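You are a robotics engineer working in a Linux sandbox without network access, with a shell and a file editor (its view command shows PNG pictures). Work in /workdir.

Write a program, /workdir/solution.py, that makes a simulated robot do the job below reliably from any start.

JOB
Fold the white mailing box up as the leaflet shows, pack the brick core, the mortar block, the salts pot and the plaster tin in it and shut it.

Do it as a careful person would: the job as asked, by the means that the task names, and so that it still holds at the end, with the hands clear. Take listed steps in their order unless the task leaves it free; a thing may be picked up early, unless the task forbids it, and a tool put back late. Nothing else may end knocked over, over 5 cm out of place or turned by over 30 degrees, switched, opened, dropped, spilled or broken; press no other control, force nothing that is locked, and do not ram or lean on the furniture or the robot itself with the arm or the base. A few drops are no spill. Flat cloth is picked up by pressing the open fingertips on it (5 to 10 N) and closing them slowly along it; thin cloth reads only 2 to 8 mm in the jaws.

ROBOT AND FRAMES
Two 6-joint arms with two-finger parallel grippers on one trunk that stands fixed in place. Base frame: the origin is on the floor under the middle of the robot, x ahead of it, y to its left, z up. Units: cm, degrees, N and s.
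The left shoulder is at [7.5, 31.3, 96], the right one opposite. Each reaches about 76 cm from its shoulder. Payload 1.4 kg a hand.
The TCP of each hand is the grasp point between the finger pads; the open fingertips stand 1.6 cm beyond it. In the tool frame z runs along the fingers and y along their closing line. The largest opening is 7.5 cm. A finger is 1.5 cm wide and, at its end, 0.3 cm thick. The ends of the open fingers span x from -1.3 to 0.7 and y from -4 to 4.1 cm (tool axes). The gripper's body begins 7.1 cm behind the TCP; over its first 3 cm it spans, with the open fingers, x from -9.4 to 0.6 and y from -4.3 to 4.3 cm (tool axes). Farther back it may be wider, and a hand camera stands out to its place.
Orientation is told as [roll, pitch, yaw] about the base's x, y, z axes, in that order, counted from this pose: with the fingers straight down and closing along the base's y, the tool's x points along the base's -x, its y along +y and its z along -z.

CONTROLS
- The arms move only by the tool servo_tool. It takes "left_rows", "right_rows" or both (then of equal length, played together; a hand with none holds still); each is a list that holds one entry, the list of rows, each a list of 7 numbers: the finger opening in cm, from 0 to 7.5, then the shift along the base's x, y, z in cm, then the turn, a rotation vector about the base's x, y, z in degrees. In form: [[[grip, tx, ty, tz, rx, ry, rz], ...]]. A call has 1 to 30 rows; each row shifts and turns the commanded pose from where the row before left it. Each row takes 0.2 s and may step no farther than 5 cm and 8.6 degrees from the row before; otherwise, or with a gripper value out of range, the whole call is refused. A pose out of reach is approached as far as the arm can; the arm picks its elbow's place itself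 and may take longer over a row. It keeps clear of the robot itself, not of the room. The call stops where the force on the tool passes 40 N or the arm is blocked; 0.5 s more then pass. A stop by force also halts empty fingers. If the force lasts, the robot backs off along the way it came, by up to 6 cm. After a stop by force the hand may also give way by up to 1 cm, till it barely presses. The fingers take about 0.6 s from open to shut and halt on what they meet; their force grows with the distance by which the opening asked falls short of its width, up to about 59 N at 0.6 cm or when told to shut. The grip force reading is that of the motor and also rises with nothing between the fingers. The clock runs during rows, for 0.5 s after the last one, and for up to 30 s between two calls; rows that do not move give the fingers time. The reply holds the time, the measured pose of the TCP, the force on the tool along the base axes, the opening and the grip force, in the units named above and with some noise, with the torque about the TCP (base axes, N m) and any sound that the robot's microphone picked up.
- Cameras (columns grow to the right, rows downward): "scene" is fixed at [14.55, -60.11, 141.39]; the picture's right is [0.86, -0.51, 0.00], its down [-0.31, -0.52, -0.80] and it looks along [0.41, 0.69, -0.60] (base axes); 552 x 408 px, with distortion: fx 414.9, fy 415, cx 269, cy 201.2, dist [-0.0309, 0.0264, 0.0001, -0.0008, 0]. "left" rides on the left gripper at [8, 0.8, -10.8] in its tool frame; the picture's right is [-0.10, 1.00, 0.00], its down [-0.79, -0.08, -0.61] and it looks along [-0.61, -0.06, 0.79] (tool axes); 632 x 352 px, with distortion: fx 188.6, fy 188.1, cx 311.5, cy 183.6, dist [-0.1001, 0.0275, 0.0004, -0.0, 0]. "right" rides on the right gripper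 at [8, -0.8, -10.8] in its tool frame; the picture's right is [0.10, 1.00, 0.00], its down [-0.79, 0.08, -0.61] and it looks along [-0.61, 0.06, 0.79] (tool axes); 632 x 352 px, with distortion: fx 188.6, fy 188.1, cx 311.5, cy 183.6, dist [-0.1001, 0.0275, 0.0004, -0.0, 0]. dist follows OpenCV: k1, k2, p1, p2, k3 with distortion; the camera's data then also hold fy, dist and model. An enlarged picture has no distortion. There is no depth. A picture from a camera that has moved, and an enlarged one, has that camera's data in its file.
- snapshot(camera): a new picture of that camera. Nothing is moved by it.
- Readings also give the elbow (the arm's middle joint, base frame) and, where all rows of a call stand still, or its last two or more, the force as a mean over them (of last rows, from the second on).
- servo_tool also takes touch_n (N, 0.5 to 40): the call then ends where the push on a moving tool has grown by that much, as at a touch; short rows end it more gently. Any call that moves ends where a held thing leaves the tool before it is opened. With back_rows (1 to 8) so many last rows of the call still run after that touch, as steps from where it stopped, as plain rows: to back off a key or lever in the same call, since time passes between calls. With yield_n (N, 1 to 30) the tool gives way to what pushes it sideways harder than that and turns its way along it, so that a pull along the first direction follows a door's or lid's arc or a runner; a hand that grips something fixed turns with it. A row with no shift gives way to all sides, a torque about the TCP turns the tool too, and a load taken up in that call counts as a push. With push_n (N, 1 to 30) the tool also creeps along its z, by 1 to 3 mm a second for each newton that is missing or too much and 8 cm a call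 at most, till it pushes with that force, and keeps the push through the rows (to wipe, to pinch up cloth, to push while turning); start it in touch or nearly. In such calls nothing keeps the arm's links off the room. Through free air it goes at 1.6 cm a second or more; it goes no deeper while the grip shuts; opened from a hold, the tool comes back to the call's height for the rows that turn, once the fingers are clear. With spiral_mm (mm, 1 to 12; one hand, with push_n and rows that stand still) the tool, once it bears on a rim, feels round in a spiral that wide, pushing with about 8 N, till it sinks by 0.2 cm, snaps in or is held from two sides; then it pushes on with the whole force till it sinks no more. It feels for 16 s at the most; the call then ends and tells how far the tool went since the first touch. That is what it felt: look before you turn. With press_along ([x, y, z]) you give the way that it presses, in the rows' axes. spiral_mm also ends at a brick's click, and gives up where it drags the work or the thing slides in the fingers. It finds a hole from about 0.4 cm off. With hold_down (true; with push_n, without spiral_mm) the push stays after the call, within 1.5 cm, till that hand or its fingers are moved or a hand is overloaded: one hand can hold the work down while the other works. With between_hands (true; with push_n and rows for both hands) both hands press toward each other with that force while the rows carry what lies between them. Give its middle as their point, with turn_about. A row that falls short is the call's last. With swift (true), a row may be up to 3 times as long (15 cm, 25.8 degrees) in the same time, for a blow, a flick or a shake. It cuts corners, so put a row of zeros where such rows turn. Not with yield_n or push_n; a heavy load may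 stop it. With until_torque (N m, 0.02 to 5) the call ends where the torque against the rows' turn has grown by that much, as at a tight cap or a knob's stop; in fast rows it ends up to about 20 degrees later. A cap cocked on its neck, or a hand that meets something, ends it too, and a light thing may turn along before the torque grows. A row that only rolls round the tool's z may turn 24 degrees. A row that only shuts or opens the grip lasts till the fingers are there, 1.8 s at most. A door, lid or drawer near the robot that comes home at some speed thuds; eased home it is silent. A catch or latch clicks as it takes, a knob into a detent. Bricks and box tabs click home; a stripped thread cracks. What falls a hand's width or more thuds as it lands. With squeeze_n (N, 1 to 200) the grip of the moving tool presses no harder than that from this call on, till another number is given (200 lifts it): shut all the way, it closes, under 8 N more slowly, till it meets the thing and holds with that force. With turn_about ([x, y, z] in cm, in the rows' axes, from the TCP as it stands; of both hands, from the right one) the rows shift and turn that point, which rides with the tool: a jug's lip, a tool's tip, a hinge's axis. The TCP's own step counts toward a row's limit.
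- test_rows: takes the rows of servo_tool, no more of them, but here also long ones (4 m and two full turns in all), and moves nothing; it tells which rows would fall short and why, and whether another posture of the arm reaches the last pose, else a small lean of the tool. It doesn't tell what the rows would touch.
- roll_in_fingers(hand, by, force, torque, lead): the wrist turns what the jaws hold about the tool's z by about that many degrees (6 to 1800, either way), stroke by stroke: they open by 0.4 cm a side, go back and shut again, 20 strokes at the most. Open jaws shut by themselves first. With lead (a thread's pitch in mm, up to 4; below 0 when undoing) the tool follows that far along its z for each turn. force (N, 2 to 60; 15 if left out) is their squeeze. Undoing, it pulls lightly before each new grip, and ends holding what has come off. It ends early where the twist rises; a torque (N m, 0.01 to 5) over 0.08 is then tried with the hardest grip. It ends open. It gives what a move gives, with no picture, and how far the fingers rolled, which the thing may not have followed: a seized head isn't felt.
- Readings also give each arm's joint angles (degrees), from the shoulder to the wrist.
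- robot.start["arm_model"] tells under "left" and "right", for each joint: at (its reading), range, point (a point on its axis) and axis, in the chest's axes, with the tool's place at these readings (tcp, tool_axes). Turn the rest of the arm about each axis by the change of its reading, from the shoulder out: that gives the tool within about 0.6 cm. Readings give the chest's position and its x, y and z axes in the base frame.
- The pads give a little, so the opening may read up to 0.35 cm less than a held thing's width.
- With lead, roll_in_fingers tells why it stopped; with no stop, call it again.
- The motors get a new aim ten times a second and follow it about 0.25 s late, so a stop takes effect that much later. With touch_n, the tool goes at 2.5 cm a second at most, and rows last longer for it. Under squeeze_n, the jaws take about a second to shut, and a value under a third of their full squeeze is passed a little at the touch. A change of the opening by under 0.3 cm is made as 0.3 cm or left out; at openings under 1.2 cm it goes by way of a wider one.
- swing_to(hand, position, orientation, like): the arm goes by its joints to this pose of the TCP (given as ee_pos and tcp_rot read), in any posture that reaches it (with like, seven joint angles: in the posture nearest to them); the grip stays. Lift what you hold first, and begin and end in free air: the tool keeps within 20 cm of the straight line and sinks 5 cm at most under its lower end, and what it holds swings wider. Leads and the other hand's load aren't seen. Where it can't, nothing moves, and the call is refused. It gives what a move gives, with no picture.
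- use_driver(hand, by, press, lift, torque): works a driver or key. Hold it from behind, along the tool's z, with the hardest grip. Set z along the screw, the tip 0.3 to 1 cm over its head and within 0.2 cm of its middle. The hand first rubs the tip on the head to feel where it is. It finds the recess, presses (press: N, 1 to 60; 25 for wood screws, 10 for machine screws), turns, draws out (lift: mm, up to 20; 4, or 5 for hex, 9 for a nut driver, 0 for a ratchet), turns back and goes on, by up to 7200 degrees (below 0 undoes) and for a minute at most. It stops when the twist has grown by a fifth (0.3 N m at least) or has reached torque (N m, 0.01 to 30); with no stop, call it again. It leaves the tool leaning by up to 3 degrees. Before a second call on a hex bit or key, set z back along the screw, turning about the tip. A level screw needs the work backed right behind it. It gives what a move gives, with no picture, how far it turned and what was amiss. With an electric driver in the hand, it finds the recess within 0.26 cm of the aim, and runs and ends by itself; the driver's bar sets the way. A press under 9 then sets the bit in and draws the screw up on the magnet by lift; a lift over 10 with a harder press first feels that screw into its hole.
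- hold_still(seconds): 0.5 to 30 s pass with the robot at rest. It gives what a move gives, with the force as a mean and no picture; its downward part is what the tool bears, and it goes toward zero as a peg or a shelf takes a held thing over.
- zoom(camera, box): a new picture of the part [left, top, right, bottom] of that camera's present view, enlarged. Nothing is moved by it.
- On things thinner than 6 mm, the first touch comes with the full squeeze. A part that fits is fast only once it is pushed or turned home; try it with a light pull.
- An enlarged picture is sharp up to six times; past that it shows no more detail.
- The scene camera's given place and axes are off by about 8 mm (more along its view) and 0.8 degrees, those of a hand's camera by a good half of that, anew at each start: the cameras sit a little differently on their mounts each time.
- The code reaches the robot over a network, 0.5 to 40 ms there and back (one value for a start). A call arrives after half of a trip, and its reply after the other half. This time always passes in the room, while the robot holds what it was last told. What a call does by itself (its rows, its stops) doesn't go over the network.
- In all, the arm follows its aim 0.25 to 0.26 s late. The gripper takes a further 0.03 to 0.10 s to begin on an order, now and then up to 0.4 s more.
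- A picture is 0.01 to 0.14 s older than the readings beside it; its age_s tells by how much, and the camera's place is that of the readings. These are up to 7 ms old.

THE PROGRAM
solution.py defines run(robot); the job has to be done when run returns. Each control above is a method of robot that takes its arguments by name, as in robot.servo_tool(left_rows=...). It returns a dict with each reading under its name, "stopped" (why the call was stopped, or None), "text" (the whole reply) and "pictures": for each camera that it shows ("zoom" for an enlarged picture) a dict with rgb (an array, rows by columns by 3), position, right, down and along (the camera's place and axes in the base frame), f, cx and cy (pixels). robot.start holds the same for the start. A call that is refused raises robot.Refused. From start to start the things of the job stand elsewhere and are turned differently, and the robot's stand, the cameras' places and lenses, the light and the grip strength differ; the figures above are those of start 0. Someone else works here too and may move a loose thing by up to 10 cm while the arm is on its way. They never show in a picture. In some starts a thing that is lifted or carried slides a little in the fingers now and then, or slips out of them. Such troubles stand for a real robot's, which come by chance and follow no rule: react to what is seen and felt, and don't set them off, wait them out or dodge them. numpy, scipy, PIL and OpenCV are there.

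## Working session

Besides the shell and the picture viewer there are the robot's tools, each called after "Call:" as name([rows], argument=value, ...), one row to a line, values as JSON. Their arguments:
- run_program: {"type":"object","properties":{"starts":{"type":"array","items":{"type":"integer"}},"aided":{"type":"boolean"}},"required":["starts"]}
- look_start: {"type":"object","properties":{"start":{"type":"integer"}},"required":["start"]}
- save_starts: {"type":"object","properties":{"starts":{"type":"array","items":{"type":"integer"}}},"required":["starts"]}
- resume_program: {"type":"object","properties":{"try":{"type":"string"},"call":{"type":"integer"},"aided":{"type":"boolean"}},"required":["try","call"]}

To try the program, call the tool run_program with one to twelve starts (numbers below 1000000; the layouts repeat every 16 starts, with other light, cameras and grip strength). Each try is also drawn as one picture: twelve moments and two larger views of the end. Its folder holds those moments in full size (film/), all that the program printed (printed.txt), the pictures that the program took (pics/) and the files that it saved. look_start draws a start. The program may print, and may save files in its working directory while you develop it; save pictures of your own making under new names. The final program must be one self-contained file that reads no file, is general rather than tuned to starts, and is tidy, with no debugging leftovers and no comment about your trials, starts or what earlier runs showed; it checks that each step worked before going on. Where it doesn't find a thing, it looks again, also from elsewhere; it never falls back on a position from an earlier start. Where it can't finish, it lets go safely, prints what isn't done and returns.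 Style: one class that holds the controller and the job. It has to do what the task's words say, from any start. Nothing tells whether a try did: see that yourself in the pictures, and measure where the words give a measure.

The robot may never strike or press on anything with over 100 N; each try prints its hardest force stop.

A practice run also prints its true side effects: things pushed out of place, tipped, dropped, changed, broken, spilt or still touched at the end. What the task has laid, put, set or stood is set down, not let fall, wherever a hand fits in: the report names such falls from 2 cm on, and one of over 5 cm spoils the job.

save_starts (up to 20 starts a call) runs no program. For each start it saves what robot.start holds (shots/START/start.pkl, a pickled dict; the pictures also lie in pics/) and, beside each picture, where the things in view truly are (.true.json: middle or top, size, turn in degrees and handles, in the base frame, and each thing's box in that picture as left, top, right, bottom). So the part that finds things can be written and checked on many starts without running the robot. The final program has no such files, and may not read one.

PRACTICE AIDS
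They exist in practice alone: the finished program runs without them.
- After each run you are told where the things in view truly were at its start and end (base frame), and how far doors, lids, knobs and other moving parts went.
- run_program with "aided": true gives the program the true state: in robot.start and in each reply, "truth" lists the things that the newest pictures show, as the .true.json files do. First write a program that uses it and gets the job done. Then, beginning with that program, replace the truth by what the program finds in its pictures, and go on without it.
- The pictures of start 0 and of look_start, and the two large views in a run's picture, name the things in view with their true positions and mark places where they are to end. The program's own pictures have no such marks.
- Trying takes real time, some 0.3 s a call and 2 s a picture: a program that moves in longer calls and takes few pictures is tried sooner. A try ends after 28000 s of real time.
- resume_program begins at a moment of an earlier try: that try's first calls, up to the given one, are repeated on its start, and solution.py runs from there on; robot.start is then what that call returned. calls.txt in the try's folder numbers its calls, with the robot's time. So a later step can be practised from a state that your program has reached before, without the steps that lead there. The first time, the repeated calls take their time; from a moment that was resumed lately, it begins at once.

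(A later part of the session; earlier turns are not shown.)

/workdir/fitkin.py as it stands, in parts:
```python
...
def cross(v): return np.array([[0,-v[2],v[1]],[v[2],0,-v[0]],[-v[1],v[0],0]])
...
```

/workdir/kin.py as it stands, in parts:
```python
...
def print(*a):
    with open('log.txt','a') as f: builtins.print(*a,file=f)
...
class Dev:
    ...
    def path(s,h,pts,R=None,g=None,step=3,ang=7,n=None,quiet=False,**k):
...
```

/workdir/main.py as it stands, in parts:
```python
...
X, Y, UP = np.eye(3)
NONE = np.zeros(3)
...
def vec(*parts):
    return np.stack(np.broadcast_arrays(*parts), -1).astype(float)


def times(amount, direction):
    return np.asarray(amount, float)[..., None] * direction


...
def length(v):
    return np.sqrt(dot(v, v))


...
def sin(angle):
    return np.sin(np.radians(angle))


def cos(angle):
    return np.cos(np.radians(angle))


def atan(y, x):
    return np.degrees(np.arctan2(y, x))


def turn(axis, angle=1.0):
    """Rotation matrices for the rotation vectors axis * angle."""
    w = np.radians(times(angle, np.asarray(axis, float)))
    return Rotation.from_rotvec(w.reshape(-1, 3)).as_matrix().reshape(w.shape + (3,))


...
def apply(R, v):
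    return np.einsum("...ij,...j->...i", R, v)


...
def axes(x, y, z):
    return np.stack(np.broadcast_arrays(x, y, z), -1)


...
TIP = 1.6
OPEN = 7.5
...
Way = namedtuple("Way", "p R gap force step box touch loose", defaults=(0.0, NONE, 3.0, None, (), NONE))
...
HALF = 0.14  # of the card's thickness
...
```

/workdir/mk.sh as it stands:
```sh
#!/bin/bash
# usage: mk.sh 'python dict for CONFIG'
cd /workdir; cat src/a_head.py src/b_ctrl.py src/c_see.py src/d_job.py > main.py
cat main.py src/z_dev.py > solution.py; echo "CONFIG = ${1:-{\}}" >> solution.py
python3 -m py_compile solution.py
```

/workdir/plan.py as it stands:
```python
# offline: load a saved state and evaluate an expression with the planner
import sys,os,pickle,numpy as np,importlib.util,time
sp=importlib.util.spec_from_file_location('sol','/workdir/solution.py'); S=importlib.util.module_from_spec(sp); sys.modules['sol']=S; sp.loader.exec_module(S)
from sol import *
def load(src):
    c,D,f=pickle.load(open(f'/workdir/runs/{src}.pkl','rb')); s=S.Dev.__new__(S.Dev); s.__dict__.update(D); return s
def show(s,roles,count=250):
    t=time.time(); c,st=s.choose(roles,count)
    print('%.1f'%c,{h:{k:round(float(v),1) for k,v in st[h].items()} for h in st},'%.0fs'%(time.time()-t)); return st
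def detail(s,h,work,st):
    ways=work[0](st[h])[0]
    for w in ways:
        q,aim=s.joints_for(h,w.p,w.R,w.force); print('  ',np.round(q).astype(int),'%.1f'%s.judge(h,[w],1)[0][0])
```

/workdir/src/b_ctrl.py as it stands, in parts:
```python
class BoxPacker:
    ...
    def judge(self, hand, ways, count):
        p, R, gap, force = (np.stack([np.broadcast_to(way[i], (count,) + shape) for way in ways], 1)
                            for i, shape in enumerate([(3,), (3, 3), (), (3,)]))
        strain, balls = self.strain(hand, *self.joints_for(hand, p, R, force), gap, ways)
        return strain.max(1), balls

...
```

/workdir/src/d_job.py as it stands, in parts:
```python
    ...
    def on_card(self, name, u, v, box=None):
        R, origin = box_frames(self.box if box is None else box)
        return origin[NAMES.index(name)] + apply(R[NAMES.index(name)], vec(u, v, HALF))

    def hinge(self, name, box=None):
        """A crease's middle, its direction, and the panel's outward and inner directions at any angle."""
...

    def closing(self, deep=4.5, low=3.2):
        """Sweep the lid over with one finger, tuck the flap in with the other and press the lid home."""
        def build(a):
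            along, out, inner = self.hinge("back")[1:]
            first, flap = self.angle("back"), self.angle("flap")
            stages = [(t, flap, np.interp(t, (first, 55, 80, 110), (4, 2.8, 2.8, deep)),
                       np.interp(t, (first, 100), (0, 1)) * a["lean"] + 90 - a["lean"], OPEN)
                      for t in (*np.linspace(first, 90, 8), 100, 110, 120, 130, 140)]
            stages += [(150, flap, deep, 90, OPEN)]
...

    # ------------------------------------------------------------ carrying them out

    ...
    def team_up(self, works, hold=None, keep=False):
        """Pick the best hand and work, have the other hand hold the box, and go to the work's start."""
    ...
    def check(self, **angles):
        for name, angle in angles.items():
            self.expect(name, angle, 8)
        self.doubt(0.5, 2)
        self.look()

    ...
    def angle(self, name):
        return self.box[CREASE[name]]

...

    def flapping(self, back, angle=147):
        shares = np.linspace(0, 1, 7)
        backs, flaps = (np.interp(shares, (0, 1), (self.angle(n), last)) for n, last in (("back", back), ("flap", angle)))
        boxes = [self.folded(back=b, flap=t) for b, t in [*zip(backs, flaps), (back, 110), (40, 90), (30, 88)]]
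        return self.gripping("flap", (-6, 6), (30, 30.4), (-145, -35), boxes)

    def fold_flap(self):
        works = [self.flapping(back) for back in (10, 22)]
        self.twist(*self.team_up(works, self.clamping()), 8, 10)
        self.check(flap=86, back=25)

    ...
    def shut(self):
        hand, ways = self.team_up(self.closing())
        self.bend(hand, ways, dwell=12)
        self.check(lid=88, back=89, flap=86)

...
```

Call:
resume_program(try="050_start12", call=514, aided=true)

```text
start 12: the program ran to its end; ended at 1050 s after 166 calls; force stops 0; side effects: lab box lid is still touched; picture: runs/053_start12/film.png
truly, at the start (base frame, cm): white mailing box middle [44.7, -0.7, 74.1], turned 23.0 degrees; brick core middle [41.2, 47.7, 75.4], turned -167.0 degrees; white mailing box inside top [44.7, -0.5, 74.3], turned 23.0 degrees; mortar block middle [61.8, 45.7, 75.4], turned 29.0 degrees; salts pot middle [58.8, -26.2, 75.5], turned 160.0 degrees; plaster tin middle [33.2, -27.1, 75.3], turned -158.0 degrees; white mailing box left side middle [32.8, -5.7, 74.1], turned to 0.0 degrees (shut 90.0, open 0.0); white mailing box left front ear middle [36.8, -15.1, 74.1], turned to -0.0 degrees (shut 90.0, open 0.0); white mailing box left back ear middle [28.9, 3.8, 74.1], turned to 0.0 degrees (shut 90.0, open 0.0); white mailing box front wall middle [48.8, -10.3, 74.1], turned to -0.0 degrees (shut 90.0, open 0.0); white mailing box wall top middle [50.0, -13.1, 74.1], turned to -0.0 degrees (shut 90.0, open 0.0); white mailing box left lid wing middle [25.9, 13.8, 74.1], turned to 0.0 degrees (shut 90.0, open 0.0); white mailing box lid middle [36.9, 18.1, 74.1], turned to 0.0 degrees (shut 90.0, open 0.0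); white mailing box inner wall middle [51.1, -15.9, 74.1], turned to -0.0 degrees (shut 90.0, open 0.0); white mailing box lid flap middle [33.2, 26.8, 74.1], turned to 0.0 degrees (shut 90.0, open 0.0); white mailing box back wall middle [40.7, 9.0, 74.1], turned to -0.0 degrees (shut 90.0, open 0.0)
truly, at the end (base frame, cm): white mailing box middle [41.0, 0.7, 74.1], turned 5.0 degrees; brick core middle [38.9, -0.9, 75.7], turned -176.0 degrees; white mailing box inside top [41.0, 0.8, 74.3], turned 5.0 degrees; mortar block middle [46.6, -0.2, 75.7], turned 45.0 degrees; salts pot middle [41.8, 4.6, 75.8], turned -107.0 degrees; plaster tin middle [34.0, 3.6, 75.6], turned -146.0 degrees; white mailing box lid flap middle [41.5, -4.4, 85.5], turned to 88.4 degrees (shut 90.0, open 0.0); white mailing box lid middle [40.8, 2.9, 83.5], turned to 63.3 degrees (shut 90.0, open 0.0); white mailing box wall top middle [41.7, -6.7, 79.7], turned to 87.6 degrees (shut 90.0, open 0.0); white mailing box left lid wing middle [31.3, 0.6, 82.0], turned to 89.7 degrees (shut 90.0, open 0.0); white mailing box inner wall middle [41.7, -6.3, 77.0], turned to 91.6 degrees (shut 90.0, open 0.0); white mailing box front wall middle [41.8, -7.0, 76.9], turned to 89.5 degrees (shut 90.0, open 0.0); white mailing box left side middle [30.9, -0.3, 76.9], turned to 89.5 degrees (shut 90.0, open 0.0); white mailing box back wall middle [40.3, 8.6, 76.9], turned to 83.6 degrees (shut 90.0, open 0.0); white mailing box left back ear middle [33.1, 7.3, 76.9], turned to 89.2 degrees (shut 90.0, open 0.0); white mailing box right side middle [51.2, 1.6, 76.9], turned to 89.6 degrees (shut 90.0, open 0.0)
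truly, parts that move: white mailing box left side turns from 90 (shut) to 0 (open) degrees: 0 at the start, 0 to 91.4 on the way, 89.5 at the end; white mailing box left front ear turns from 90 (shut) to 0 (open) degrees: -0 at the start, -0 to 89.6 on the way, 89.6 at the end; white mailing box left back ear turns from 90 (shut) to 0 (open) degrees: 0 at the start, 0 to 90.1 on the way, 89.2 at the end; white mailing box front wall turns from 90 (shut) to 0 (open) degrees: -0 at the start, -0 to 89.7 on the way, 89.5 at the end; white mailing box wall top turns from 90 (shut) to 0 (open) degrees: -0 at the start, -0 to 90.9 on the way, 87.6 at the end; white mailing box left lid wing turns from 90 (shut) to 0 (open) degrees: 0 at the start, 0 to 150.4 on the way, 89.7 at the end; white mailing box lid turns from 90 (shut) to 0 (open) degrees: 0 at the start, -1.4 to 92.3 on the way, 63.3 at the end; white mailing box inner wall turns from 90 (shut) to 0 (open) degrees: -0 at the start, -0 to 92.2 on the way, 91.6 at the end
```

```bash
cd /workdir && sed -n '/== 18/,/== 20/p;/== 24/,$p' runs/053_start12/log.txt | cut -c1-150; grep -c . runs/053_start12/log.txt; tail -3 runs/053_start12/log.txt
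```

```text
== 18 fold_flap call 530
  plan left 1.4 {left:{u:-3.5 v:30.3 heading:-73.1 flip:-0.4} right:{u:-0.9 v:-10.2 heading:82.6 flip:0.3}}
 c533 r z2.4 -0.1 -0.4 0.0 F -0.6 0.1 -7.0 | back=30 at=44.7,-5.1,-3/0
 c538 l z11.4 0.3 0.0 -0.6 F -4.5 1.5 0.4 g 3.94 | 
 c543 l z11.6 0.5 0.1 -0.4 F -3.8 1.0 0.3 | flap=-4 at=44.8,-5.1,-3/0
 c544 l z11.7 0.3 -0.1 0.0 F -2.4 0.6 -1.7 | flap=19 at=44.7,-5.1,-2/0
 c545 l z10.7 0.3 -0.1 -0.4 F -2.6 1.8 2.7 | flap=47
 c546 l z9.4 0.3 -0.3 -0.6 F -3.1 1.2 7.1 | flap=73
 c547 l z7.9 0.3 -0.7 -0.7 F -2.6 0.3 5.5 | flap=98
 c548 l z5.6 0.3 -0.9 -1.1 F -2.3 0.6 3.9 | flap=123
 c549 l z3.5 0.3 -1.2 -1.2 F -1.5 3.0 2.2 | back=5 flap=148
 c550 held 0.3 -1.2 -1.1 
 c551 l z11.8 0.6 -0.4 -0.6 F -2.2 0.2 0.8 | lid=2 flap=92 at=44.7,-5.0,-2/0
 c552 l z17.2 0.1 -0.1 -0.7 F -2.1 -0.5 3.6 g 2.54 | lid=0 flap=88
 c555 look 573/925 45.1 -4.8 -1.9  | OFF flap=92(88)
== 19 <lambda> call 555
 c556 r | top=88 at=44.7,-5.3,-3/0
  plan right 0.1 {right:{u:-0.5 v:-10.2 heading:85.2 flip:1.0}}
 c562 r z2.5 -0.3 -0.2 -0.1 F 0.0 0.0 1.5 g 4.05 | back=14
 c566 r z2.8 -0.1 -0.0 0.1 F 0.1 0.1 -0.1 | inner=92 at=44.6,-5.7,-3/0
 c567 r z2.6 -0.0 -0.3 -0.1 F -0.1 0.3 0.7 | at=40.8,1.8,4/0
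 c568 r | at=40.8,1.9,4/0
== 20 <lambda> call 571
== 24 shut call 639
  plan left 1.3 {left:{place:-1.3 slant:22.6 flip:0.9 lean:45.0}}
 c645 l z3.3 -0.0 -0.2 -0.9 F -4.2 3.5 2.6 g 7.48 | 
 c650 l z3.8 0.4 0.1 -0.4 F -3.6 1.4 0.3 g 7.48 | 
 c651 l z4.0 0.3 -0.1 -0.3 F -4.2 2.4 1.9 g 7.48 | 
 c652 l z7.5 0.4 -0.4 -0.2 F -3.8 2.4 1.6 g 7.48 | back=22
 c653 l z10.6 0.3 -0.5 -0.2 F -4.3 3.9 4.6 g 7.48 | back=30 lid=5
 c654 l z13.5 0.2 -0.3 -0.1 F -4.1 3.6 5.9 g 7.48 | back=41 be-=85
 c655 l z15.4 0.1 -0.1 -0.4 F -4.8 3.9 7.8 g 7.48 | back=50
 c656 l z16.8 0.2 -0.1 -0.4 F -4.3 3.1 8.2 g 7.48 | back=60 be-=87 lid=8
 c657 l z17.7 0.2 -0.1 -0.2 F -3.8 1.9 7.6 g 7.48 | back=70
 c658 l z17.4 0.3 -0.1 0.1 F -3.2 0.7 5.2 g 7.48 | back=82 be-=89
 c659 l z16.1 0.1 -0.4 -0.1 F -3.1 0.3 4.5 g 7.48 | back=90
 c660 l z15.0 0.1 -0.0 -0.2 F -3.1 0.1 4.2 g 7.48 | lid=15
 c661 l z14.4 0.1 0.1 -0.1 F -2.6 -0.6 2.8 g 7.48 | lid=24
 c662 l z13.4 0.1 -0.1 -0.0 F -2.6 -0.3 2.3 g 7.48 | lid=36
 c663 l z11.9 0.2 -0.3 -0.3 F -2.6 0.1 2.2 g 7.48 | lid=49
 c664 l z10.6 0.2 -0.2 -0.2 F -2.8 0.7 2.6 g 7.48 | lid=59
 c665 l z10.2 0.1 -0.7 -0.1 F -2.8 1.6 3.2 g 5.86 | lid=61 flap=92 at=41.0,0.6,5/0
 c666 l z9.8 0.1 -0.7 -0.1 F -2.6 1.9 2.3 g 5.37 | flap=103
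 c667 l z9.7 0.0 0.1 -0.0 F -2.0 1.1 1.3 g 4.54 | back=87 lid=65 flap=123
 c668 l z8.5 0.0 0.4 -0.2 F -2.0 0.5 0.7 g 4.72 | lid=69 flap=126
 c669 l z7.6 -0.0 0.1 -0.1 F -2.4 0.7 1.5 g 4.75 | back=89 lid=73
 c670 l z7.6 0.1 0.4 -0.2 F -1.7 -0.2 -0.2 g 5.13 | lid=76 flap=119
 c671 l z7.4 0.1 0.2 -0.6 F -2.2 0.4 2.4 g 6.08 | lid=81 flap=97
 c672 l z7.5 0.1 0.1 -0.6 F -2.5 0.5 4.3 g 6.08 | 
 c673 l z7.8 0.2 -0.2 -0.3 F -2.6 0.8 4.9 g 6.08 | 
 c674 l z7.2 0.3 -0.4 -0.2 F -2.8 1.5 3.1 g 6.08 | lid=86 flap=94
 c675 l z6.0 0.3 -0.3 0.1 F -1.9 1.3 -2.2 g 6.08 | lid=92 flap=89
 c676 held 0.3 -0.2 0.1 at=41.0,0.7,5/0
 c677 l z12.7 0.1 0.3 -0.8 F -2.7 2.4 5.3 g 6.08 | back=84 lid=63
 c677 rest 
 c680 look 1043/1259 41.3 0.7 5.9  | OFF be-=82(89) lid=68(63) back=79(84)
== end call 680 back=84 front=90 inner=92 be-=89 fe-=90 w-=90 s-=90 lid=63 flap=88 be+=90 fe+=90 w+=89 s+=90 top=88 at=41.0,0.7,5/0
90
 c677 rest 
 c680 look 1043/1259 41.3 0.7 5.9  | OFF be-=82(89) lid=68(63) back=79(84)
== end call 680 back=84 front=90 inner=92 be-=89 fe-=90 w-=90 s-=90 lid=63 flap=88 be+=90 fe+=90 w+=89 s+=90 top=88 at=41.0,0.7,5/0
```

```bash
cd /workdir
python3 - <<'E'
s=open('src/d_job.py').read()
a=s.index("    def closing("); b=s.index("    # ------------------------------------------------------------ carrying them out")
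s=s[:a]+'''    def closing(self, deep=5.0, low=3.3):
        """Sweep the lid over with the shut fingers, straddle its corner to tuck the flap in, and press it home."""
        def build(a):
            along, out, inner = self.hinge("back")[1:]
            first, flap = self.angle("back"), self.angle("flap")
            start = min(deep, (19.8 * sin(first) - 1) / 0.85)
            stages = [(t, flap, np.interp(t, (first, first + 25, 100), (start, start - 0.8, deep)),
                       np.interp(t, (first, 70), (1, 0)) * (25 - a["lean"]) + 65, 0)
                      for t in (*np.linspace(first, 90, 7), 100, 112, 124, 136, 146)]
            stages += [(150, flap, deep, 53, 0), (150, flap, deep, 53, OPEN), (150, flap, deep, 80, OPEN)]
            for t, folded in ((150, flap), (151, 84), (153, 106), (158, 106), (163, 106)):
                chord = vec(deep + low * cos(folded) + HALF * sin(folded), low * sin(folded) + HALF * (1 - cos(folded)))
                stages += [(t, folded, deep, t - 90 + atan(chord[1], chord[0]), min(length(chord), OPEN))]
            stages += [(165, 100, deep, 100, 5.8), (168, 98, deep, 85, 6.5), (174, 94, deep, 78, 6.5), (182, 90, deep, 78, 6.5)]
            ways = []
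            for t, folded, depth, aim, gap in stages:
                box = self.folded(back=min(t, 90), lid=max(t - 90, 0), flap=folded)
                facing = axes(np.cross(inner(aim), -out(aim)), inner(aim), -out(aim)) @ turn(Y, a["slant"])
                touching = np.maximum(t, aim + 11)
                tip = self.on_card("lid", a["place"], 27.46, box) - HALF * inner(t) - times(depth, out(touching))
                proud = 0.65 * np.abs(sin(a["slant"])) * sin(touching - aim) + 0.3 * (gap == 0) * np.abs(cos(touching - aim))
                tip = tip - times(HALF + proud, inner(touching))
                ways.append(Way(tip + apply(facing, (0, gap / 2, -TIP)), facing @ turn(UP, 180 * (a["flip"] > 0)), gap,
                                np.interp(t, (90, 100, 168, 182), (1.2, 1.5, 2, 8)) * inner(t), step=1, box=box,
                                touch=("lid", "flap", "top", "inner", "front")))
            clear = ways[0]._replace(p=ways[0].p + 1.5 * out(0), force=NONE, step=2)
            ways = [clear._replace(p=clear.p - 7 * clear.R[..., 2]), clear, ways[0]._replace(force=NONE)] + ways
            ways.append(ways[-1]._replace(p=ways[-1].p + 2 * UP, force=NONE, step=0.25))
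            ways.append(ways[-1]._replace(p=ways[-1].p + 9 * UP, step=2))
            return ways, (a["slant"] / 30) ** 2 + ((a["lean"] - 45) / 30) ** 2 + (a["place"] / 5) ** 2

        return build, dict(place=(-4, 4), slant=(-25, 25), flip=(-1, 1), lean=(35, 55))

'''+s[b:]
s=s.replace("def flapping(self, back, angle=147):","def flapping(self, back, angle=105):").replace("(back, 110), (40, 90), (30, 88)]]","(back, 80), (40, 64), (30, 62)]]").replace("for back in (10, 22)]","for back in (20, 32)]").replace("self.check(flap=86, back=25)","self.check(flap=62, back=25)")
open('src/d_job.py','w').write(s)
E
./mk.sh "{'resume':'052_start12/state24','until':25,'cheat':True,'verbose':True,'swap':{23:'mv',24:'sh'}}"
cat > /tmp/w.py <<'E'
import sys; sys.path.insert(0,'/workdir')
from plan import *
s=load('052_start12/state24'); s.things={}
w=s.closing(); st=show(s,{'left':w}); print([round(float(s.judge('left',[x],1)[0][0]),1) for x in w[0](st['left'])[0]])
E
python3 /tmp/w.py
```

```text
3.5 {'left': {'place': -1.2, 'slant': 16.4, 'flip': 0.5, 'lean': 50.4}} 1s
[0.7, 0.7, 3.1, 3.2, 2.2, 1.4, 1.4, 1.7, 1.6, 0.4, 0.1, 0.0, 0.0, 0.0, 0.0, 0.0, 0.0, 0.0, 0.0, 0.0, 0.0, 0.1, 2.4, 0.0, 0.0, 0.0, 0.0, 0.0, 0.0]
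```

Call:
resume_program(try="052_start12", call=636, aided=true)

```text
start 12: the program ran to its end; ended at 1048 s after 45 calls; force stops 0; side effects: lab box lid is still touched; picture: runs/054_start12/film.png
truly, at the start (base frame, cm): white mailing box middle [44.7, -0.7, 74.1], turned 23.0 degrees; brick core middle [41.2, 47.7, 75.4], turned -167.0 degrees; white mailing box inside top [44.7, -0.5, 74.3], turned 23.0 degrees; mortar block middle [61.8, 45.7, 75.4], turned 29.0 degrees; salts pot middle [58.8, -26.2, 75.5], turned 160.0 degrees; plaster tin middle [33.2, -27.1, 75.3], turned -158.0 degrees; white mailing box left side middle [32.8, -5.7, 74.1], turned to 0.0 degrees (shut 90.0, open 0.0); white mailing box left front ear middle [36.8, -15.1, 74.1], turned to -0.0 degrees (shut 90.0, open 0.0); white mailing box left back ear middle [28.9, 3.8, 74.1], turned to 0.0 degrees (shut 90.0, open 0.0); white mailing box front wall middle [48.8, -10.3, 74.1], turned to -0.0 degrees (shut 90.0, open 0.0); white mailing box wall top middle [50.0, -13.1, 74.1], turned to -0.0 degrees (shut 90.0, open 0.0); white mailing box left lid wing middle [25.9, 13.8, 74.1], turned to 0.0 degrees (shut 90.0, open 0.0); white mailing box lid middle [36.9, 18.1, 74.1], turned to 0.0 degrees (shut 90.0, open 0.0); white mailing box inner wall middle [51.1, -15.9, 74.1], turned to -0.0 degrees (shut 90.0, open 0.0); white mailing box lid flap middle [33.2, 26.8, 74.1], turned to 0.0 degrees (shut 90.0, open 0.0); white mailing box back wall middle [40.7, 9.0, 74.1], turned to -0.0 degrees (shut 90.0, open 0.0)
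truly, at the end (base frame, cm): white mailing box middle [44.9, -15.3, 74.1], turned 14.0 degrees; brick core middle [45.5, -9.7, 75.7], turned 175.0 degrees; white mailing box inside top [44.8, -15.1, 74.3], turned 14.0 degrees; mortar block middle [42.4, -16.2, 75.7], turned 26.0 degrees; salts pot middle [50.2, -14.7, 75.8], turned 163.0 degrees; plaster tin middle [37.5, -12.3, 75.6], turned -156.0 degrees; white mailing box lid flap middle [42.9, -7.4, 94.8], turned to 61.4 degrees (shut 90.0, open 0.0); white mailing box lid middle [42.5, -5.8, 86.5], turned to 17.8 degrees (shut 90.0, open 0.0); white mailing box left lid wing middle [33.6, -10.2, 86.9], turned to 89.6 degrees (shut 90.0, open 0.0); white mailing box right lid wing middle [52.4, -5.4, 86.9], turned to 88.6 degrees (shut 90.0, open 0.0); white mailing box back wall middle [42.8, -6.9, 76.8], turned to 70.0 degrees (shut 90.0, open 0.0); white mailing box left back ear middle [36.1, -9.9, 76.9], turned to 88.5 degrees (shut 90.0, open 0.0); white mailing box right back ear middle [50.1, -6.4, 76.9], turned to 90.4 degrees (shut 90.0, open 0.0); white mailing box left side middle [35.0, -17.8, 76.9], turned to 89.9 degrees (shut 90.0, open 0.0); white mailing box right side middle [54.7, -12.8, 76.9], turned to 89.4 degrees (shut 90.0, open 0.0); white mailing box wall top middle [46.7, -22.4, 79.7], turned to 88.0 degrees (shut 90.0, open 0.0)
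truly, parts that move: white mailing box left side turns from 90 (shut) to 0 (open) degrees: 0 at the start, 0 to 89.9 on the way, 89.9 at the end; white mailing box left front ear turns from 90 (shut) to 0 (open) degrees: -0 at the start, -0 to -0 on the way, -0 at the end; white mailing box left back ear turns from 90 (shut) to 0 (open) degrees: 0 at the start, 0 to 90.1 on the way, 88.5 at the end; white mailing box front wall turns from 90 (shut) to 0 (open) degrees: -0 at the start, -0 to 89.6 on the way, 89.5 at the end; white mailing box wall top turns from 90 (shut) to 0 (open) degrees: -0 at the start, -0 to 89.1 on the way, 88 at the end; white mailing box left lid wing turns from 90 (shut) to 0 (open) degrees: 0 at the start, 0 to 89.7 on the way, 89.6 at the end; white mailing box lid turns from 90 (shut) to 0 (open) degrees: 0 at the start, -0.9 to 36.2 on the way, 17.8 at the end; white mailing box inner wall turns from 90 (shut) to 0 (open) degrees: -0 at the start, -0 to 91.5 on the way, 91.2 at the end
```

```bash
cd /workdir && cut -c1-150 runs/054_start12/log.txt
```

```text
== 24 <lambda> call 636
  plan left 3.5 {left:{place:-1.2 slant:16.4 flip:0.5 lean:50.4}}
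 c642 l z2.2 0.1 -0.1 -0.9 F -4.1 3.0 2.2 | back=20 front=90 inner=91 be-=85 fe-=90 w-=90 s-=90 flap=62 be+=90 fe+=90 w+=89 s+=89 top=88 at=40.6,1.7,8
 c647 l z2.6 0.4 0.0 -0.4 F -3.1 2.0 1.0 | 
 c648 l z2.7 0.4 -0.1 -0.4 F -3.2 1.8 1.8 | 
 c649 l z6.7 0.1 -0.5 0.0 F -3.3 2.6 1.7 | back=33
 c650 l z9.9 0.2 -0.3 -0.0 F -2.6 2.0 1.8 | back=42 lid=3
 c651 l z12.1 0.2 -0.1 -0.2 F -2.5 1.8 2.8 | back=52 be-=87 lid=5
 c652 l z13.9 0.2 -0.2 -0.0 F -2.3 1.7 3.2 | back=62 lid=7
 c653 l z14.3 -0.0 -0.0 -0.6 F -2.9 2.9 5.1 | back=71 lid=9
 c654 l z14.8 0.2 -0.2 -0.2 F -2.3 1.9 5.0 | be-=89 at=40.6,1.7,7/0
 c655 l z15.2 0.2 -0.1 -0.0 F -2.8 2.3 5.6 | back=83
 c656 l z15.1 0.2 -0.4 0.1 F -2.6 2.4 4.8 | back=90
 c657 l z14.2 0.1 -0.0 -0.3 F -2.5 1.9 4.2 | lid=12 at=40.8,0.5,8/0
 c658 l z13.4 -0.0 0.1 -0.3 F -1.9 1.2 3.4 | lid=10 at=41.1,-1.5,10/0
 c659 l z12.6 0.2 -0.1 0.2 F -1.9 0.9 3.0 | lid=6 at=41.7,-4.1,11/0
 c660 l z10.8 0.0 0.1 -0.4 F -2.4 1.8 4.2 | at=41.8,-4.7,12/0
 c661 l z10.6 -0.0 -0.1 -0.0 F -1.3 0.8 1.8 | at=42.0,-5.6,13/0
 c662 l z12.4 -0.1 0.0 -0.5 F -2.1 3.0 3.6 g 7.48 | lid=10 at=43.1,-10.0,17/0
 c663 l z11.9 0.4 -0.4 0.5 F -1.9 1.0 3.1 g 7.48 | lid=17 at=43.5,-11.2,18/0
 c664 l z11.0 0.2 0.1 -0.1 F -1.9 0.6 1.9 g 7.48 | lid=14 at=43.5,-11.3,18/0
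 c665 l z10.5 -0.1 0.3 -0.4 F -1.8 0.4 3.1 g 7.48 | 
 c666 l z10.3 0.3 -0.4 0.0 F -1.9 0.6 3.3 g 6.48 | lid=18
 c667 l z9.5 0.2 -0.0 -0.1 F -2.0 0.1 2.4 g 5.37 | lid=21
 c668 l z8.7 0.2 0.0 0.1 F -2.1 0.0 1.7 g 5.37 | lid=28 at=43.5,-11.3,17/0
 c669 l z7.5 0.2 0.0 -0.1 F -2.3 -0.1 2.9 g 5.37 | lid=36
 c670 l z7.0 -0.1 0.4 -0.9 F -1.7 -0.4 3.3 g 5.67 | lid=30 at=43.5,-11.4,17/0
 c671 l z7.5 0.0 0.2 -0.4 F -2.0 -0.3 5.5 g 5.67 | lid=28
 c672 l z8.3 0.1 -0.2 0.0 F -1.5 0.4 4.3 g 6.35 | lid=20 at=43.8,-12.7,16/0
 c673 l z7.2 0.0 -0.1 -0.3 F -1.5 0.8 2.2 g 6.37 | 
 c674 l z4.7 -0.5 0.9 -1.4 F -1.3 1.0 1.5 g 6.35 | back=86 lid=16
 c675 l z4.7 -0.4 0.9 -1.6 F -1.2 0.8 6.4 g 6.37 | back=83 at=44.0,-13.2,16/0
 c676 l z6.5 0.7 -0.8 -0.0 F -1.6 1.3 6.2 g 6.35 | back=80 at=44.8,-15.1,14/0
 c677 held 0.9 -0.8 0.1 at=44.8,-15.2,14/0
 c678 l z16.5 0.2 0.5 -0.8 F -1.7 1.6 4.5 g 6.37 | back=70 lid=18 at=44.9,-15.3,14/0
 c678 rest 
 c681 look 454/1638 41.4 0.4 12.9  | OFF lid=81(18) flap=80(61) back=98(70)
== end call 681 back=70 front=90 inner=91 be-=88 fe-=90 w-=90 s-=90 lid=18 flap=61 be+=90 fe+=90 w+=89 s+=89 top=88 at=44.9,-15.3,14/0
```

```bash
cd /workdir && python3 - <<'E'
s=open('src/d_job.py').read()
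s=s.replace("""    def closing(""",'''    def stopping(self):
        """Stand the shut fingers before the front wall, leaning away from it, so that the box can't slide."""
        def build(a):
            middle, along, out, inner = self.hinge("front")
            aim = a["aim"]
            R = axes(np.cross(inner(aim), -out(aim)), inner(aim), -out(aim)) @ turn(Y, a["slant"]) @ turn(UP, a["spin"])
            proud = np.abs(out(0) @ R) @ (0.65, 0.3, 0)
            p = middle + times(a["place"], along) + 2 * UP + times(HALF + proud, out(0)) - TIP * R[..., 2]
            ways = [Way(p + 2 * out(0) + 6 * UP, R), Way(p + 1.5 * out(0), R, step=2),
                    Way(p, R, step=0.4, box=self.folded(back=90, lid=65), touch=("front", "inner", "top"))]
            return ways, (a["place"] / 3) ** 2 + (a["slant"] / 60) ** 2

        return build, dict(place=(-3, 3), aim=(30, 65), slant=(-45, 45), spin=(-180, 180))

    def closing(''')
s=s.replace("self.team_up(self.closing())","self.team_up(self.closing(), self.stopping())")
open('src/d_job.py','w').write(s)
E
./mk.sh "{'resume':'052_start12/state24','until':25,'cheat':True,'verbose':True,'swap':{23:'mv',24:'sh'}}"
cat > /tmp/w.py <<'E'
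import sys; sys.path.insert(0,'/workdir')
from plan import *
s=load('052_start12/state24'); s.things={}
w=s.closing(); st=show(s,{'left':w,'right':s.stopping()}); detail(s,'right',s.stopping(),st)
E
python3 /tmp/w.py
```

```text
5.6 {'left': {'place': -1.0, 'slant': 17.1, 'flip': 0.4, 'lean': 45.8}, 'right': {'place': 0.6, 'aim': 34.5, 'slant': -17.1, 'spin': 17.3}} 3s
   [  9  38 114   0  51  42] 0.0
   [ 10  49 113 -11  51  43] 0.5
   [ 12  49 114 -14  50  46] 0.5
```

Call:
resume_program(try="052_start12", call=636, aided=true)

```text
start 12: the program ran to its end; ended at 1057 s after 50 calls; force stops 0; side effects: lab box flap is still touched; picture: runs/055_start12/film.png
truly, at the start (base frame, cm): white mailing box middle [44.7, -0.7, 74.1], turned 23.0 degrees; brick core middle [41.2, 47.7, 75.4], turned -167.0 degrees; white mailing box inside top [44.7, -0.5, 74.3], turned 23.0 degrees; mortar block middle [61.8, 45.7, 75.4], turned 29.0 degrees; salts pot middle [58.8, -26.2, 75.5], turned 160.0 degrees; plaster tin middle [33.2, -27.1, 75.3], turned -158.0 degrees; white mailing box left side middle [32.8, -5.7, 74.1], turned to 0.0 degrees (shut 90.0, open 0.0); white mailing box left front ear middle [36.8, -15.1, 74.1], turned to -0.0 degrees (shut 90.0, open 0.0); white mailing box left back ear middle [28.9, 3.8, 74.1], turned to 0.0 degrees (shut 90.0, open 0.0); white mailing box front wall middle [48.8, -10.3, 74.1], turned to -0.0 degrees (shut 90.0, open 0.0); white mailing box wall top middle [50.0, -13.1, 74.1], turned to -0.0 degrees (shut 90.0, open 0.0); white mailing box left lid wing middle [25.9, 13.8, 74.1], turned to 0.0 degrees (shut 90.0, open 0.0); white mailing box lid middle [36.9, 18.1, 74.1], turned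 to 0.0 degrees (shut 90.0, open 0.0); white mailing box inner wall middle [51.1, -15.9, 74.1], turned to -0.0 degrees (shut 90.0, open 0.0); white mailing box lid flap middle [33.2, 26.8, 74.1], turned to 0.0 degrees (shut 90.0, open 0.0); white mailing box back wall middle [40.7, 9.0, 74.1], turned to -0.0 degrees (shut 90.0, open 0.0)
truly, at the end (base frame, cm): white mailing box middle [40.0, 4.5, 74.1], turned 7.0 degrees; brick core middle [41.5, 8.7, 75.7], turned 167.0 degrees; plaster tin middle [33.2, 6.9, 75.6], turned -161.0 degrees; white mailing box lid flap middle [40.5, -0.1, 89.9], turned to 1.5 degrees (shut 90.0, open 0.0); white mailing box front wall middle [40.9, -3.1, 76.9], turned to 89.5 degrees (shut 90.0, open 0.0); white mailing box inner wall middle [40.8, -2.4, 77.0], turned to 91.4 degrees (shut 90.0, open 0.0); white mailing box wall top middle [40.9, -2.8, 79.7], turned to 87.9 degrees (shut 90.0, open 0.0); white mailing box lid middle [39.6, 7.3, 84.1], turned to 59.1 degrees (shut 90.0, open 0.0); white mailing box left lid wing middle [30.2, 4.6, 82.6], turned to 89.1 degrees (shut 90.0, open 0.0); white mailing box right side middle [50.1, 5.7, 76.9], turned to 89.4 degrees (shut 90.0, open 0.0); white mailing box left side middle [29.9, 3.3, 76.9], turned to 89.9 degrees (shut 90.0, open 0.0); white mailing box right lid wing middle [49.5, 6.9, 82.6], turned to 88.3 degrees (shut 90.0, open 0.0); white mailing box back wall middle [39.0, 12.5, 76.9], turned to 82.3 degrees (shut 90.0, open 0.0); white mailing box right back ear middle [46.3, 12.7, 76.9], turned to 89.1 degrees (shut 90.0, open 0.0); white mailing box left back ear middle [31.9, 11.0, 76.9], turned to 89.2 degrees (shut 90.0, open 0.0); leaflet middle [78.4,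 2.9, 87.3], turned -100.0 degrees
truly, parts that move: white mailing box left side turns from 90 (shut) to 0 (open) degrees: 0 at the start, 0 to 89.9 on the way, 89.9 at the end; white mailing box left front ear turns from 90 (shut) to 0 (open) degrees: -0 at the start, -0 to -0 on the way, -0 at the end; white mailing box left back ear turns from 90 (shut) to 0 (open) degrees: 0 at the start, 0 to 90 on the way, 89.2 at the end; white mailing box front wall turns from 90 (shut) to 0 (open) degrees: -0 at the start, -0 to 90.4 on the way, 89.5 at the end; white mailing box wall top turns from 90 (shut) to 0 (open) degrees: -0 at the start, -0 to 88 on the way, 87.9 at the end; white mailing box left lid wing turns from 90 (shut) to 0 (open) degrees: 0 at the start, 0 to 89.7 on the way, 89.1 at the end; white mailing box lid turns from 90 (shut) to 0 (open) degrees: 0 at the start, -0.9 to 91.9 on the way, 59.1 at the end; white mailing box inner wall turns from 90 (shut) to 0 (open) degrees: -0 at the start, -0 to 91.5 on the way, 91.4 at the end
```

```bash
cd /workdir && cut -c1-150 runs/055_start12/log.txt
```

```text
== 24 <lambda> call 636
  plan left 5.6 {left:{place:-1.0 slant:17.1 flip:0.4 lean:45.8} right:{place:0.6 aim:34.5 slant:-17.1 spin:17.3}}
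 c639 r z1.8 -0.2 -0.1 -0.3 F 0.1 0.4 0.3 | back=20 front=90 inner=91 be-=85 fe-=90 w-=90 s-=90 flap=62 be+=90 fe+=90 w+=89 s+=89 top=88 at=40.6,1.7,7
 c644 l | at=40.6,1.7,8/0
 c649 l z2.3 0.1 -0.1 -0.5 F -3.3 2.9 2.3 | 
 c650 l z2.6 0.2 -0.2 -0.3 F -3.3 2.6 3.0 | 
 c651 l z6.5 0.1 -0.5 -0.1 F -3.5 3.2 2.7 | back=32
 c652 l z9.8 0.4 -0.3 -0.1 F -2.7 2.7 3.2 | back=42 lid=3
 c653 l z12.2 0.3 -0.3 -0.1 F -3.1 2.8 4.0 | back=52 lid=5
 c654 l z14.0 0.1 -0.1 0.0 F -2.8 2.3 4.1 | back=62 lid=7
 c655 l z14.4 -0.0 0.1 -0.5 F -2.4 2.0 3.7 | back=71 lid=9
 c656 l z14.8 -0.0 -0.1 -0.4 F -2.2 2.1 5.3 | back=83
 c657 l z14.9 0.1 -0.4 -0.1 F -2.7 2.9 6.4 | back=90 at=40.6,1.7,7/0
 c658 l z14.6 0.2 0.0 -0.0 F -2.0 1.2 3.4 | lid=18
 c659 l z13.6 0.2 -0.1 -0.1 F -2.6 1.9 3.9 | be-=90 lid=32
 c660 l z12.3 0.3 -0.1 -0.1 F -2.5 2.2 3.3 | lid=45
 c661 l z11.0 0.2 -0.1 -0.2 F -2.7 2.5 3.6 | lid=55
 c662 l z10.6 0.2 -0.0 -0.1 F -2.5 1.8 1.9 | lid=59
 c663 l z12.2 -0.0 0.1 -0.7 F -2.4 2.3 3.2 g 7.51 | lid=62 at=40.6,1.7,8/0
 c664 l z12.7 0.1 -0.4 -0.3 F -2.7 3.8 5.5 g 7.51 | 
 c665 l z11.9 0.3 -0.7 0.5 F -2.1 1.6 3.5 g 7.51 | lid=58
 c666 l z11.3 0.1 -0.4 0.1 F -2.1 1.6 2.0 g 7.51 | lid=60
 c667 l z10.5 -0.0 -0.1 -0.4 F -2.3 2.3 3.7 g 7.51 | lid=62 flap=68
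 c668 l z10.2 -0.0 -0.5 -0.0 F -1.9 2.0 2.9 g 6.45 | back=88 lid=67 flap=74
 c669 l z9.6 -0.0 -0.6 0.0 F -1.6 2.2 2.6 g 5.4 | back=86 lid=72 flap=79 at=40.5,2.3,7/0
 c670 l z8.5 0.0 -0.4 -0.1 F -1.3 2.2 1.3 g 5.4 | lid=76 flap=81 at=40.5,2.6,7/0
 c671 l z8.3 0.1 -0.4 0.6 F -1.3 2.6 -0.1 g 5.4 | 
 c672 l z8.2 0.2 -0.5 0.6 F -1.0 2.6 -3.6 g 5.4 | 
 c673 l z8.1 0.2 -0.5 0.6 F -1.1 2.8 -4.9 g 5.43 | 
 c674 l z6.4 -0.1 0.9 -1.2 F -1.5 1.2 -2.7 g 5.72 | back=90 lid=84 flap=51 at=40.0,4.5,7/0
 c675 l z6.8 -0.1 0.9 -1.0 F -1.5 0.1 2.0 g 5.72 | lid=82
 c676 l z7.7 0.2 0.3 -0.2 F -1.4 -0.3 3.2 g 5.72 | lid=79
 c677 l z8.3 0.3 -0.2 0.1 F -1.4 0.4 2.8 g 6.32 | lid=81
 c678 l z7.6 0.3 -0.2 0.1 F -1.7 0.4 -0.3 g 6.32 | lid=85 flap=40
 c679 l z6.9 0.3 -0.4 0.9 F -1.0 0.3 -6.9 g 6.59 | lid=90 flap=5
 c680 l z6.7 0.4 -0.4 0.9 F -1.3 0.6 -9.7 g 6.59 | flap=2
 c681 l z6.4 0.4 -0.2 0.8 F -1.5 0.7 -12.2 g 6.56 | back=88 lid=92 flap=-17
 c682 held 0.4 -0.2 0.7 
 c683 l | back=82 lid=59 flap=2
 c683 rest 
 c686 look 428/1045 40.4 3.3 7.3  | OFF lid=89(59) flap=85(2)
== end call 686 back=82 front=90 inner=91 be-=89 fe-=90 w-=89 s-=90 lid=59 flap=2 be+=89 fe+=90 w+=88 s+=89 top=88 at=40.0,4.5,7/0
```

```bash
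cd /workdir && python3 sec.py 055_start12 u -13 9 0 18 662 664 666 667 668 669 670 671
```

```text
(no output)
```

View /tmp/sec.png

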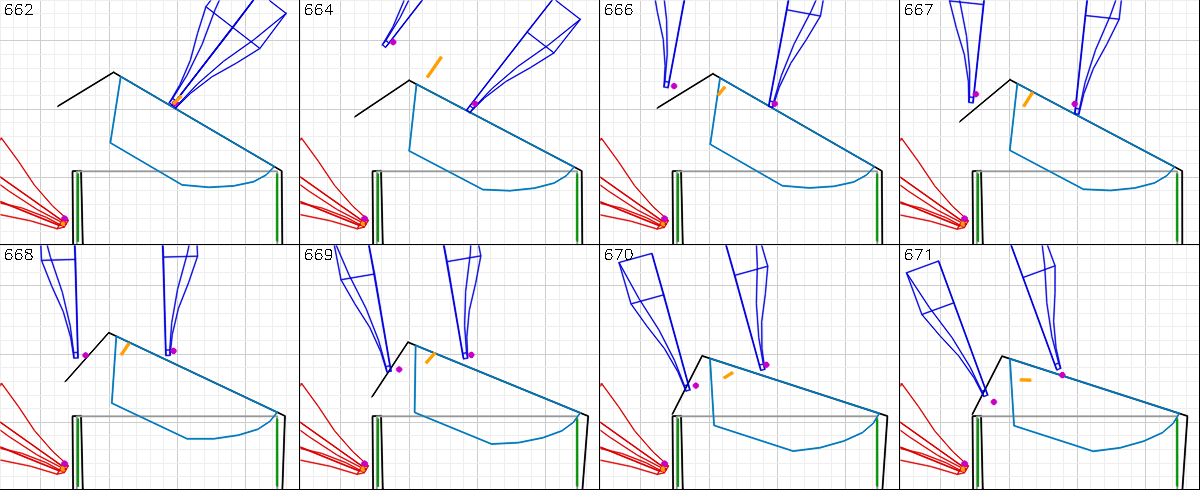

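```bash
cd /workdir && python3 - <<'E'
s=open('src/d_job.py').read()
a=s.index("            stages += [(150, flap, deep, 53, 0)"); b=s.index("            ways = []\n            for t, folded, depth, aim, gap in stages")
s=s[:a]+'''            stages += [(t, folded, deep, t - 90 + dip, gap) for t, folded, dip, gap in (
                (150, flap, -7, 0), (150, flap, -7, OPEN), (150, flap, 15, OPEN), (150, flap, 26, OPEN),
                (151, 80, 27, 6.4), (151, 98, 28, 5.4), (152, 118, 29, 4.4), (159, 118, 29, 4.4), (166, 118, 28, 4.4),
                (168, 100, 17, 5.4), (172, 96, 0, 6), (177, 92, -10, 6), (182, 90, -12, 6))]
'''+s[b:]
s=s.replace("def closing(self, deep=5.0, low=3.3):","def closing(self, deep=5.0):").replace("np.interp(t, (90, 100, 168, 182), (1.2, 1.5, 2, 8))","np.interp(t, (90, 100, 168, 182), (1.2, 1.5, 2.5, 8))")
open('src/d_job.py','w').write(s)
E
./mk.sh "{'resume':'052_start12/state24','until':25,'cheat':True,'verbose':True,'swap':{23:'mv',24:'sh'}}"
```

```text
(no output)
```

Call:
resume_program(try="052_start12", call=636, aided=true)

```text
start 12: the program ran to its end; ended at 1054 s after 48 calls; force stops 0; side effects: lab box flap is still touched; picture: runs/056_start12/film.png
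truly, at the start (base frame, cm): white mailing box middle [44.7, -0.7, 74.1], turned 23.0 degrees; brick core middle [41.2, 47.7, 75.4], turned -167.0 degrees; white mailing box inside top [44.7, -0.5, 74.3], turned 23.0 degrees; mortar block middle [61.8, 45.7, 75.4], turned 29.0 degrees; salts pot middle [58.8, -26.2, 75.5], turned 160.0 degrees; plaster tin middle [33.2, -27.1, 75.3], turned -158.0 degrees; white mailing box left side middle [32.8, -5.7, 74.1], turned to 0.0 degrees (shut 90.0, open 0.0); white mailing box left front ear middle [36.8, -15.1, 74.1], turned to -0.0 degrees (shut 90.0, open 0.0); white mailing box left back ear middle [28.9, 3.8, 74.1], turned to 0.0 degrees (shut 90.0, open 0.0); white mailing box front wall middle [48.8, -10.3, 74.1], turned to -0.0 degrees (shut 90.0, open 0.0); white mailing box wall top middle [50.0, -13.1, 74.1], turned to -0.0 degrees (shut 90.0, open 0.0); white mailing box left lid wing middle [25.9, 13.8, 74.1], turned to 0.0 degrees (shut 90.0, open 0.0); white mailing box lid middle [36.9, 18.1, 74.1], turned to 0.0 degrees (shut 90.0, open 0.0); white mailing box inner wall middle [51.1, -15.9, 74.1], turned to -0.0 degrees (shut 90.0, open 0.0); white mailing box lid flap middle [33.2, 26.8, 74.1], turned to 0.0 degrees (shut 90.0, open 0.0); white mailing box back wall middle [40.7, 9.0, 74.1], turned to -0.0 degrees (shut 90.0, open 0.0)
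truly, at the end (base frame, cm): white mailing box middle [40.2, 3.7, 74.1], turned 7.0 degrees; white mailing box lid flap middle [40.7, -0.5, 90.3], turned to 5.2 degrees (shut 90.0, open 0.0); white mailing box front wall middle [41.1, -3.9, 76.9], turned to 89.5 degrees (shut 90.0, open 0.0); white mailing box inner wall middle [41.0, -3.2, 77.0], turned to 91.3 degrees (shut 90.0, open 0.0); white mailing box wall top middle [41.1, -3.6, 79.7], turned to 88.0 degrees (shut 90.0, open 0.0); white mailing box lid middle [39.8, 6.7, 84.3], turned to 57.6 degrees (shut 90.0, open 0.0); white mailing box left lid wing middle [30.4, 4.0, 82.9], turned to 89.1 degrees (shut 90.0, open 0.0); white mailing box left side middle [30.1, 2.6, 76.9], turned to 89.9 degrees (shut 90.0, open 0.0); white mailing box right lid wing middle [49.7, 6.3, 82.9], turned to 88.5 degrees (shut 90.0, open 0.0); white mailing box right side middle [50.3, 4.9, 76.9], turned to 89.4 degrees (shut 90.0, open 0.0); white mailing box back wall middle [39.3, 11.7, 76.9], turned to 81.8 degrees (shut 90.0, open 0.0); white mailing box left back ear middle [32.2, 10.2, 76.9], turned to 89.1 degrees (shut 90.0, open 0.0); white mailing box right back ear middle [46.5, 11.9, 76.9], turned to 89.1 degrees (shut 90.0, open 0.0); leaflet middle [78.4, 2.9, 87.3], turned -100.0 degrees
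truly, parts that move: white mailing box left side turns from 90 (shut) to 0 (open) degrees: 0 at the start, 0 to 89.9 on the way, 89.9 at the end; white mailing box left front ear turns from 90 (shut) to 0 (open) degrees: -0 at the start, -0 to -0 on the way, -0 at the end; white mailing box left back ear turns from 90 (shut) to 0 (open) degrees: 0 at the start, 0 to 90 on the way, 89.1 at the end; white mailing box front wall turns from 90 (shut) to 0 (open) degrees: -0 at the start, -0 to 89.5 on the way, 89.5 at the end; white mailing box wall top turns from 90 (shut) to 0 (open) degrees: -0 at the start, -0 to 88 on the way, 88 at the end; white mailing box left lid wing turns from 90 (shut) to 0 (open) degrees: 0 at the start, 0 to 89.7 on the way, 89.1 at the end; white mailing box lid turns from 90 (shut) to 0 (open) degrees: 0 at the start, -0.9 to 91.9 on the way, 57.6 at the end; white mailing box inner wall turns from 90 (shut) to 0 (open) degrees: -0 at the start, -0 to 91.3 on the way, 91.3 at the end
```

```bash
cd /workdir && cut -c1-150 runs/056_start12/log.txt | tail -26
```

```text
 c659 l z13.4 0.2 -0.0 -0.2 F -2.2 1.9 3.6 | lid=31
 c660 l z12.2 0.1 -0.1 -0.1 F -1.8 1.2 2.3 | be-=90 lid=44
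 c661 l z10.9 0.2 -0.1 -0.2 F -1.7 1.4 2.3 | lid=55
 c662 l z10.3 0.2 -0.1 -0.2 F -2.0 1.5 1.6 | lid=60
 c663 l z12.4 -0.1 0.1 -0.4 F -2.0 2.0 2.7 g 7.51 | at=40.6,1.7,8/0
 c664 l z11.6 -0.1 -0.1 0.0 F -1.2 0.8 3.6 g 7.51 | lid=58
 c665 l z10.8 -0.0 -0.5 0.0 F -1.3 1.2 4.2 g 7.51 | lid=60
 c666 l z10.6 0.1 -0.8 0.1 F -0.7 1.6 2.1 g 6.4 | lid=62 flap=68
 c667 l z10.5 0.1 -0.6 0.0 F -0.9 1.6 1.3 g 6.4 | back=87 lid=66
 c668 l z10.0 0.2 -0.4 -0.4 F -1.4 2.3 3.0 g 5.43 | back=85 lid=71 flap=74 at=40.5,2.2,7/0
 c669 l z10.0 -0.0 -0.6 -0.2 F -1.2 2.9 3.8 g 4.43 | flap=79 at=40.3,2.7,7/0
 c670 l z8.8 -0.1 -0.4 -0.0 F -1.1 2.6 3.3 g 4.43 | lid=77 at=40.3,2.8,7/0
 c671 l z7.5 0.1 -0.0 -0.0 F -0.9 1.9 1.6 g 4.43 | back=87 lid=82 flap=66 at=40.2,3.7,7/0
 c672 l z6.9 0.1 0.7 -0.6 F -0.9 0.7 1.6 g 5.37 | lid=85 flap=54
 c673 l z7.1 -0.0 0.6 -0.4 F -1.1 0.2 4.1 g 5.37 | back=89 lid=83
 c674 l z7.3 0.0 0.4 -0.3 F -1.0 -0.2 4.5 g 5.37 | lid=81
 c675 l z7.6 0.1 -0.1 -0.0 F -1.0 -0.0 2.2 g 5.99 | lid=83
 c676 l z7.3 0.2 -0.0 0.4 F -1.0 0.1 -1.0 g 5.99 | lid=86 flap=37
 c677 l z6.7 0.1 -0.2 0.9 F -0.2 -0.3 -7.4 g 5.97 | flap=21
 c678 l z6.4 0.2 -0.2 0.7 F -0.1 -0.6 -10.7 g 5.97 | lid=89 flap=3
 c679 l z6.3 0.2 -0.2 0.8 F -0.2 -0.5 -12.7 g 5.94 | 
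 c680 held 0.2 -0.1 0.6 lid=92 flap=-18
 c681 l z16.3 0.2 0.2 -0.7 F -1.5 1.7 5.2 g 5.99 | back=82 lid=58 flap=5
 c681 rest 
 c684 look 684/1218 40.3 4.0 7.4  | OFF lid=96(58) flap=86(5)
== end call 684 back=82 front=90 inner=91 be-=89 fe-=90 w-=89 s-=90 lid=58 flap=5 be+=89 fe+=90 w+=88 s+=89 top=88 at=40.2,3.7,7/0
```

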